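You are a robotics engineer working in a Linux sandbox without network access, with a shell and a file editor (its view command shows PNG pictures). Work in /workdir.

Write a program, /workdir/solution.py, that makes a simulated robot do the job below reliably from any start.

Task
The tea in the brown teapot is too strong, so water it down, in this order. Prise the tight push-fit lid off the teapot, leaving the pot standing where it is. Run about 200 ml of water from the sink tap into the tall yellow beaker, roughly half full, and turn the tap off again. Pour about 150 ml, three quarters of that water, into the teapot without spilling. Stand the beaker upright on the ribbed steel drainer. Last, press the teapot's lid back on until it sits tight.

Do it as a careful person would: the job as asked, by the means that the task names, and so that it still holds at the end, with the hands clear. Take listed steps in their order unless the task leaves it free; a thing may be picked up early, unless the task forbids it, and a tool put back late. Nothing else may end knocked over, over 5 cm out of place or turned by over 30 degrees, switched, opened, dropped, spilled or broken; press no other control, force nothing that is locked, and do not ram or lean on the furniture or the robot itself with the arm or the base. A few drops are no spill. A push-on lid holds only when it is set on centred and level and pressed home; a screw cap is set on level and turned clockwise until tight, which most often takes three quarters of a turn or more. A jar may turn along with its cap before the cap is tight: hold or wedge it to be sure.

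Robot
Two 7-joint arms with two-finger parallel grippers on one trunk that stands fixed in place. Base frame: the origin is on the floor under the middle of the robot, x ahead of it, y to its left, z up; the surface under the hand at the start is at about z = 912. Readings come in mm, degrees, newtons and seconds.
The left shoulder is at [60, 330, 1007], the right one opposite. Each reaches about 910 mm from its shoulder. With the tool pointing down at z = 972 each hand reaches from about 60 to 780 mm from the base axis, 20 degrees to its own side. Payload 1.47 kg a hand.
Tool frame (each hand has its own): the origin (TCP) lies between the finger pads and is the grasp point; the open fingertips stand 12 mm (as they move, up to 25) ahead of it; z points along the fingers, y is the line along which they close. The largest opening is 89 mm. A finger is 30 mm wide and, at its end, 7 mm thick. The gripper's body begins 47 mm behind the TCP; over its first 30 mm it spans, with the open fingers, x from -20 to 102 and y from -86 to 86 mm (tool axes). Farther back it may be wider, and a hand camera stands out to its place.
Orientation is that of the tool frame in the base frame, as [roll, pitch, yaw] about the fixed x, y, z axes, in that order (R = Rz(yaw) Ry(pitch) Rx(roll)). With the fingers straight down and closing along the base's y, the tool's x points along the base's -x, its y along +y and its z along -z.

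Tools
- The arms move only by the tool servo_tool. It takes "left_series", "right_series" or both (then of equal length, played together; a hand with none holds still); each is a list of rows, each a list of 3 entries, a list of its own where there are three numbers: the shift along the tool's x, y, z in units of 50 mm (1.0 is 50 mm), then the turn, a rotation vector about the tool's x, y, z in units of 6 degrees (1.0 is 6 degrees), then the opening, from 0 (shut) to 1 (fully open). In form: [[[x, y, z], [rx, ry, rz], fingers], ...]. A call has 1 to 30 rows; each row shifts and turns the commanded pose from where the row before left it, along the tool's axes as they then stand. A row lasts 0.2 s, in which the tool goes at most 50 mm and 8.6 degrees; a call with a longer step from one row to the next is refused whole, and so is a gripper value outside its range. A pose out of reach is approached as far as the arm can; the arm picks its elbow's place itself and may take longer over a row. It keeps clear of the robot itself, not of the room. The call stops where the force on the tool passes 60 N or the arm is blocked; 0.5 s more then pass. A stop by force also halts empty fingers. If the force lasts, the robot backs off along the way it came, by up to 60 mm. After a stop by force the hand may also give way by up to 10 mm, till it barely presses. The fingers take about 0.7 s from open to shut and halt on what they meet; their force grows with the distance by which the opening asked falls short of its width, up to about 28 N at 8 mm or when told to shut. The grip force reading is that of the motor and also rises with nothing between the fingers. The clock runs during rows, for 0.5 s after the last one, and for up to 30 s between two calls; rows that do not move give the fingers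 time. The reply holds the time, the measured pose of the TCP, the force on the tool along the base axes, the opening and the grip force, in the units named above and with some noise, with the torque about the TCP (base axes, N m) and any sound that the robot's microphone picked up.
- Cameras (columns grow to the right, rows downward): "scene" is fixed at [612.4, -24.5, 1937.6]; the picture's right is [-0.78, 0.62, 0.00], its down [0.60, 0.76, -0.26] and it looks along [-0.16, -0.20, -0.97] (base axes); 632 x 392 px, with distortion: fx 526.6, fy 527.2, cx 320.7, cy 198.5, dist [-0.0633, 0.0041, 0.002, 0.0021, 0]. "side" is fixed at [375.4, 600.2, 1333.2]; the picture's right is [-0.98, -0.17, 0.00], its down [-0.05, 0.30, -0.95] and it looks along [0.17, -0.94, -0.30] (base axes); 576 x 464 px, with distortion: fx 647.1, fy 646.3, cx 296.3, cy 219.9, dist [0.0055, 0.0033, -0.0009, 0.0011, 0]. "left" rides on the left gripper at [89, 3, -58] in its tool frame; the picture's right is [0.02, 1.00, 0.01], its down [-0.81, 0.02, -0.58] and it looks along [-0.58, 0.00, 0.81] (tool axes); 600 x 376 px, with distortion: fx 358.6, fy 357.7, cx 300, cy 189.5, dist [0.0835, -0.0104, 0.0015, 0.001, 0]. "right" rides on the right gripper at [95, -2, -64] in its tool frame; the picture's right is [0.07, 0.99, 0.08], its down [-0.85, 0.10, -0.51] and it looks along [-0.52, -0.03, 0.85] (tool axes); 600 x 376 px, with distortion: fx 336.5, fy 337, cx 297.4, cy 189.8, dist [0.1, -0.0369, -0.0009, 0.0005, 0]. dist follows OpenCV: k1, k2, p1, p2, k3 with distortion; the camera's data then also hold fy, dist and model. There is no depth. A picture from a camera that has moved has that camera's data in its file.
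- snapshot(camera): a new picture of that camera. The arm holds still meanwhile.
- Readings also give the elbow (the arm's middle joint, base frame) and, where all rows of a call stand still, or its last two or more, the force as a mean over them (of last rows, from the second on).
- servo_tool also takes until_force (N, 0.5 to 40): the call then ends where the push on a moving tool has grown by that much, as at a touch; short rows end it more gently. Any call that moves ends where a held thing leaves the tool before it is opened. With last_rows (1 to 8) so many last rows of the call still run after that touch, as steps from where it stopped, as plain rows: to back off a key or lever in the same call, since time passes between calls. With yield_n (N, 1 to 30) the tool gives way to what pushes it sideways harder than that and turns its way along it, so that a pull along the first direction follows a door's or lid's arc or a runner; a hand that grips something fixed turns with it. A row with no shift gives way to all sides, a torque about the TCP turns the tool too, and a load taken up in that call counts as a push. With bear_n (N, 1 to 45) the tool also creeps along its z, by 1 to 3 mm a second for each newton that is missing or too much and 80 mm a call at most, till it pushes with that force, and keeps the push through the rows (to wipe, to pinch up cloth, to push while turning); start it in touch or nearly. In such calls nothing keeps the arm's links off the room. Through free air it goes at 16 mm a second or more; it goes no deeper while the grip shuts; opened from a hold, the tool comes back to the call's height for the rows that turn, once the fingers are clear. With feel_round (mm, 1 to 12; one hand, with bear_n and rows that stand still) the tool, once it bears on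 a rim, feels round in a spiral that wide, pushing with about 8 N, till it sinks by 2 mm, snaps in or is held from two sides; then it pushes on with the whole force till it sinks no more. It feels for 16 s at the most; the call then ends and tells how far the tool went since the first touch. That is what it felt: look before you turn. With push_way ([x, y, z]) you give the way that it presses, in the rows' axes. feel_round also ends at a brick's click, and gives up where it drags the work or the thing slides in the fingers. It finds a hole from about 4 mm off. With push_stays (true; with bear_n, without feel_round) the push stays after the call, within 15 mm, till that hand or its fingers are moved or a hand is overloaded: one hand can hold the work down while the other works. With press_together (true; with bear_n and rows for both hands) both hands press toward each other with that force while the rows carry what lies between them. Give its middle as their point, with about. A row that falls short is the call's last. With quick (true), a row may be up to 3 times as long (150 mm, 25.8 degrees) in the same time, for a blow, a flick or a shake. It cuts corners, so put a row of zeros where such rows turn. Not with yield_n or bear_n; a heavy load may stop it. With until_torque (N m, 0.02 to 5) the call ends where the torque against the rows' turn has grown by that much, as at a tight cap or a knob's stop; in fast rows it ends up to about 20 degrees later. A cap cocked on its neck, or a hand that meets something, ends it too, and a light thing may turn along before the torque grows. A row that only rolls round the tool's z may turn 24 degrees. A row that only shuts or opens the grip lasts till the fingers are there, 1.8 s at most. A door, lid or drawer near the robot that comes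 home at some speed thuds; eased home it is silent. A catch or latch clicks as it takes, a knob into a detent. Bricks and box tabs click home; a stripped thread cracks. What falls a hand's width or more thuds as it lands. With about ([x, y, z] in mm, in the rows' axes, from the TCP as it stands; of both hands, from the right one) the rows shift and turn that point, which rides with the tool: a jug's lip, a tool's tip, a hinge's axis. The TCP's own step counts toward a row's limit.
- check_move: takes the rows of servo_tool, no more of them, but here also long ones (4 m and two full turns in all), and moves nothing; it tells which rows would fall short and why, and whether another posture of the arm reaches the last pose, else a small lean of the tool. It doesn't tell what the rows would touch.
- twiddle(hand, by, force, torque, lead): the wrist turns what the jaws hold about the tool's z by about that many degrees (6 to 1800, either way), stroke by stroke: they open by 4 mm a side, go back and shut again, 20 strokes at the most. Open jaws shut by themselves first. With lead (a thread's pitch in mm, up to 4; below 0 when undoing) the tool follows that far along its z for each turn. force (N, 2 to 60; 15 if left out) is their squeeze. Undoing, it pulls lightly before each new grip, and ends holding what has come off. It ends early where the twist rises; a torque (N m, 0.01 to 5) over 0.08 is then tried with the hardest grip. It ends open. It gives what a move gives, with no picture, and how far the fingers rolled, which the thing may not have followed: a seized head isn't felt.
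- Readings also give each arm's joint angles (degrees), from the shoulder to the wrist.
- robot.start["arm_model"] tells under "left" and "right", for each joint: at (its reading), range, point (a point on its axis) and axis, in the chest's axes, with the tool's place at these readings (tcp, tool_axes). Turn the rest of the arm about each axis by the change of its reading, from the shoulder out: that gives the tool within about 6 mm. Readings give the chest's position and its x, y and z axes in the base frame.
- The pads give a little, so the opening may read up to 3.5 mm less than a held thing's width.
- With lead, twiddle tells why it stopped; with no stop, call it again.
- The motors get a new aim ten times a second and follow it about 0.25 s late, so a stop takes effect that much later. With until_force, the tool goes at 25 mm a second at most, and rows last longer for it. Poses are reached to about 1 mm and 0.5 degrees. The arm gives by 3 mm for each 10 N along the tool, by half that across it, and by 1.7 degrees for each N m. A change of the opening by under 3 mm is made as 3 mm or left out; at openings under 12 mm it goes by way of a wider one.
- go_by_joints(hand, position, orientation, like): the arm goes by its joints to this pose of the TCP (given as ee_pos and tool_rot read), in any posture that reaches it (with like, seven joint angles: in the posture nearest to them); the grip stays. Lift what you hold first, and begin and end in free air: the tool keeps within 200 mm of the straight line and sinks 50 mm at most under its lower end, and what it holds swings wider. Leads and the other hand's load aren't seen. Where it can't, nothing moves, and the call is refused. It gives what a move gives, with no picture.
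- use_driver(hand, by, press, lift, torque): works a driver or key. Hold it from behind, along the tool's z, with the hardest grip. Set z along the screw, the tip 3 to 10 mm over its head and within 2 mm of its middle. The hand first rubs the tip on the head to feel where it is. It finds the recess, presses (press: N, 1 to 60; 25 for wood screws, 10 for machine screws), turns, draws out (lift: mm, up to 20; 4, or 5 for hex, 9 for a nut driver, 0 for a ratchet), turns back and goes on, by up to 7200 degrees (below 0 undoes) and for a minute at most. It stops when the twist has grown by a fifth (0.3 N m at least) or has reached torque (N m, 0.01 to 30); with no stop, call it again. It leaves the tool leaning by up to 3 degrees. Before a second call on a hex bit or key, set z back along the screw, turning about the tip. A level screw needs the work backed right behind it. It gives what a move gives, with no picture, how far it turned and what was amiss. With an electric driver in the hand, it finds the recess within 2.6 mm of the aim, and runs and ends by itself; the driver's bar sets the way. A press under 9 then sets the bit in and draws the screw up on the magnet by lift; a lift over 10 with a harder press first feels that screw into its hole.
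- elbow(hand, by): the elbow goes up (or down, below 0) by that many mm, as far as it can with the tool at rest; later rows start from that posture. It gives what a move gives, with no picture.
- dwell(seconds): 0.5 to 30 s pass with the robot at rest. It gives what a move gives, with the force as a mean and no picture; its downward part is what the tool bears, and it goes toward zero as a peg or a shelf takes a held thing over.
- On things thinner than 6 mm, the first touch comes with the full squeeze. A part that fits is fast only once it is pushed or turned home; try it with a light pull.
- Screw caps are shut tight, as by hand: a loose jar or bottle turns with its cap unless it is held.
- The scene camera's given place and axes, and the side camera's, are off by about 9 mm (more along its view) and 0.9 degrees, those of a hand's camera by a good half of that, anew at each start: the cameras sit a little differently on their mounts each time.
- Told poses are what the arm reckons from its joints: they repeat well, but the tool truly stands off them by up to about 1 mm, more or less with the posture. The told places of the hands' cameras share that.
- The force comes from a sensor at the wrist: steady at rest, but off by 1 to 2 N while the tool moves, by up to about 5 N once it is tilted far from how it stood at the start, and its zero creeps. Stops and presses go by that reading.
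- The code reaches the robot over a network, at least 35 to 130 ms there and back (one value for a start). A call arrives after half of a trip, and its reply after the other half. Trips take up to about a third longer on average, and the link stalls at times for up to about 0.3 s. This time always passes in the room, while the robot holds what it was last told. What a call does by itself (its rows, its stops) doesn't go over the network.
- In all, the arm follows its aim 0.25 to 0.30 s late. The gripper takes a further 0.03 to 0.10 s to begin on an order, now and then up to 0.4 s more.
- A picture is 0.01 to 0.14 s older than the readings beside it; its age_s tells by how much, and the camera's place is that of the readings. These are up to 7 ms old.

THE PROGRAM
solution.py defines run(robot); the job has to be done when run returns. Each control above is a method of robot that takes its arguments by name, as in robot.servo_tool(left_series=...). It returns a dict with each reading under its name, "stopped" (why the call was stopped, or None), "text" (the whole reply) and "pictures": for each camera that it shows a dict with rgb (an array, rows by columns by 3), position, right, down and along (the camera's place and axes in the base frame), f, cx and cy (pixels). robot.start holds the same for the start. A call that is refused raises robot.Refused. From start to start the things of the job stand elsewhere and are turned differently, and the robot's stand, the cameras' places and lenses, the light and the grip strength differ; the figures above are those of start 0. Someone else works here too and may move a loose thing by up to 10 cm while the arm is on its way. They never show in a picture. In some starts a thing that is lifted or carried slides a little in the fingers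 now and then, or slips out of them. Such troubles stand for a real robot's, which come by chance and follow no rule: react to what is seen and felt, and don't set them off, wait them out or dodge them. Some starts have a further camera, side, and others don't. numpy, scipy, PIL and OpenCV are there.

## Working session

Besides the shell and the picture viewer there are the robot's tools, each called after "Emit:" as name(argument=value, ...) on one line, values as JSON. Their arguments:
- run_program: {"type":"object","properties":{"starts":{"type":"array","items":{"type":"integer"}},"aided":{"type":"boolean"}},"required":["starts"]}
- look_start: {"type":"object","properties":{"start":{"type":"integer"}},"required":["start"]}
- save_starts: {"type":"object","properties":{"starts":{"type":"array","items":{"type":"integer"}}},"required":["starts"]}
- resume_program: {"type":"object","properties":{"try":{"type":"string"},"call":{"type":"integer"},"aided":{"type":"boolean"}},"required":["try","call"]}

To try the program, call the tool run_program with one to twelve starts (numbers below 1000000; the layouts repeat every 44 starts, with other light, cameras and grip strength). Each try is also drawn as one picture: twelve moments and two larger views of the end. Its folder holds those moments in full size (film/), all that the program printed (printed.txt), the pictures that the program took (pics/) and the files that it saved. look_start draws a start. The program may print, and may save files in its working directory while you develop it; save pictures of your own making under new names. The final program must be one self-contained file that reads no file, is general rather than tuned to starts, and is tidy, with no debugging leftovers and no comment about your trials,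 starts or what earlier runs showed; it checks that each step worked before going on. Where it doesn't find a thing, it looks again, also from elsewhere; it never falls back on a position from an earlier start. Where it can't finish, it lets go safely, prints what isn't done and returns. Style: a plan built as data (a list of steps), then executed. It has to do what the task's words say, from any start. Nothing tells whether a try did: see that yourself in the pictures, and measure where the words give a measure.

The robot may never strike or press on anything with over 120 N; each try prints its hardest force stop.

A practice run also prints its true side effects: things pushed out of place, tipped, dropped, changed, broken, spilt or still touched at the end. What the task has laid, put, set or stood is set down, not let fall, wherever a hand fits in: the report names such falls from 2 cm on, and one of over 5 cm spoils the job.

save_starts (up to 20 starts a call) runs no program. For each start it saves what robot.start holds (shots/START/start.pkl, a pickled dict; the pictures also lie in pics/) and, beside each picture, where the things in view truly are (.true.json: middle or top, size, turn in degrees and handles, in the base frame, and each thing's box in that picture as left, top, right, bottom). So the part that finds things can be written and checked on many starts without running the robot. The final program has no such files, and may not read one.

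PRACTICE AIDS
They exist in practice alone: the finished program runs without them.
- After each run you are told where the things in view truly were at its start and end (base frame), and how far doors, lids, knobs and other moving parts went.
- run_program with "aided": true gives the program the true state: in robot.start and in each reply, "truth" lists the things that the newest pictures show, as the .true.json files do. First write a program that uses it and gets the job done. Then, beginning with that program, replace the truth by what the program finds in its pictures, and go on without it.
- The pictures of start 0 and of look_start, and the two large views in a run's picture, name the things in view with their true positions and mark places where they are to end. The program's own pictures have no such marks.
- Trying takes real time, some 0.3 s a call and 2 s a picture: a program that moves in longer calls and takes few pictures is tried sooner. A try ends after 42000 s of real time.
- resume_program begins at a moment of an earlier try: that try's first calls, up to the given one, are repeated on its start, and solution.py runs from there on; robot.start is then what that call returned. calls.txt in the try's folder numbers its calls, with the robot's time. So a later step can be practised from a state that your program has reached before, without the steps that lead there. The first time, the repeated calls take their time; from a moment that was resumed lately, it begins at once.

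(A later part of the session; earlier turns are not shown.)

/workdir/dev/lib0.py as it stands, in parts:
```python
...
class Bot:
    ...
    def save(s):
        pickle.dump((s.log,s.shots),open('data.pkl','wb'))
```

```bash
cd /workdir && md5sum solution.py runs/041_start918036/solution.py && python - <<'E'
import glob
from PIL import Image,ImageDraw
ds=sorted(glob.glob('runs/041_*')); W,H=500,310; M=Image.new('RGB',(3*W,4*H))
for i,d in enumerate(ds):
    im=Image.open(sorted(glob.glob(d+'/film/11_*'))[0]).convert('RGB').resize((W,H),Image.LANCZOS); dr=ImageDraw.Draw(im); dr.rectangle((0,0,50,12),fill='black'); dr.text((2,0),d.split('start')[1],fill='white'); M.paste(im,(i%3*W,i//3*H))
M.save('/tmp/ends_041.png')
E
```

```text
dacb113c22ee069bf97ec7914bd339d6  solution.py
dacb113c22ee069bf97ec7914bd339d6  runs/041_start918036/solution.py
```

View /tmp/ends_041.png

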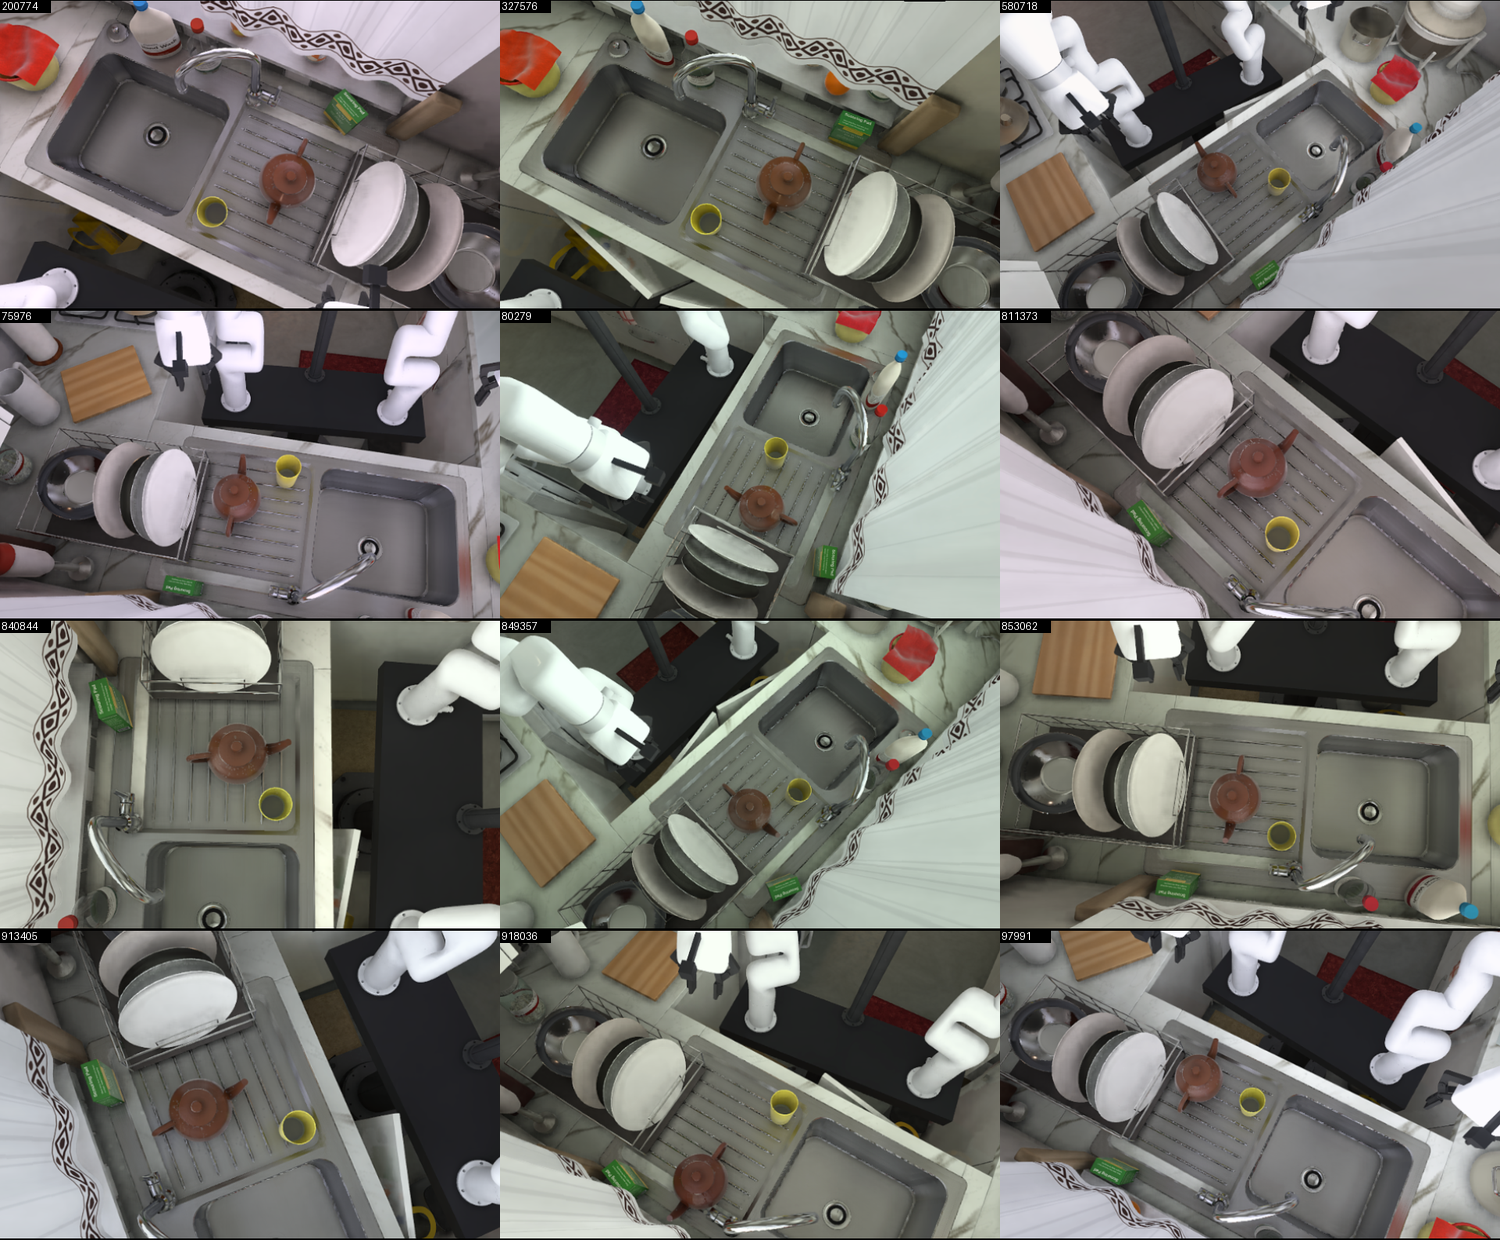

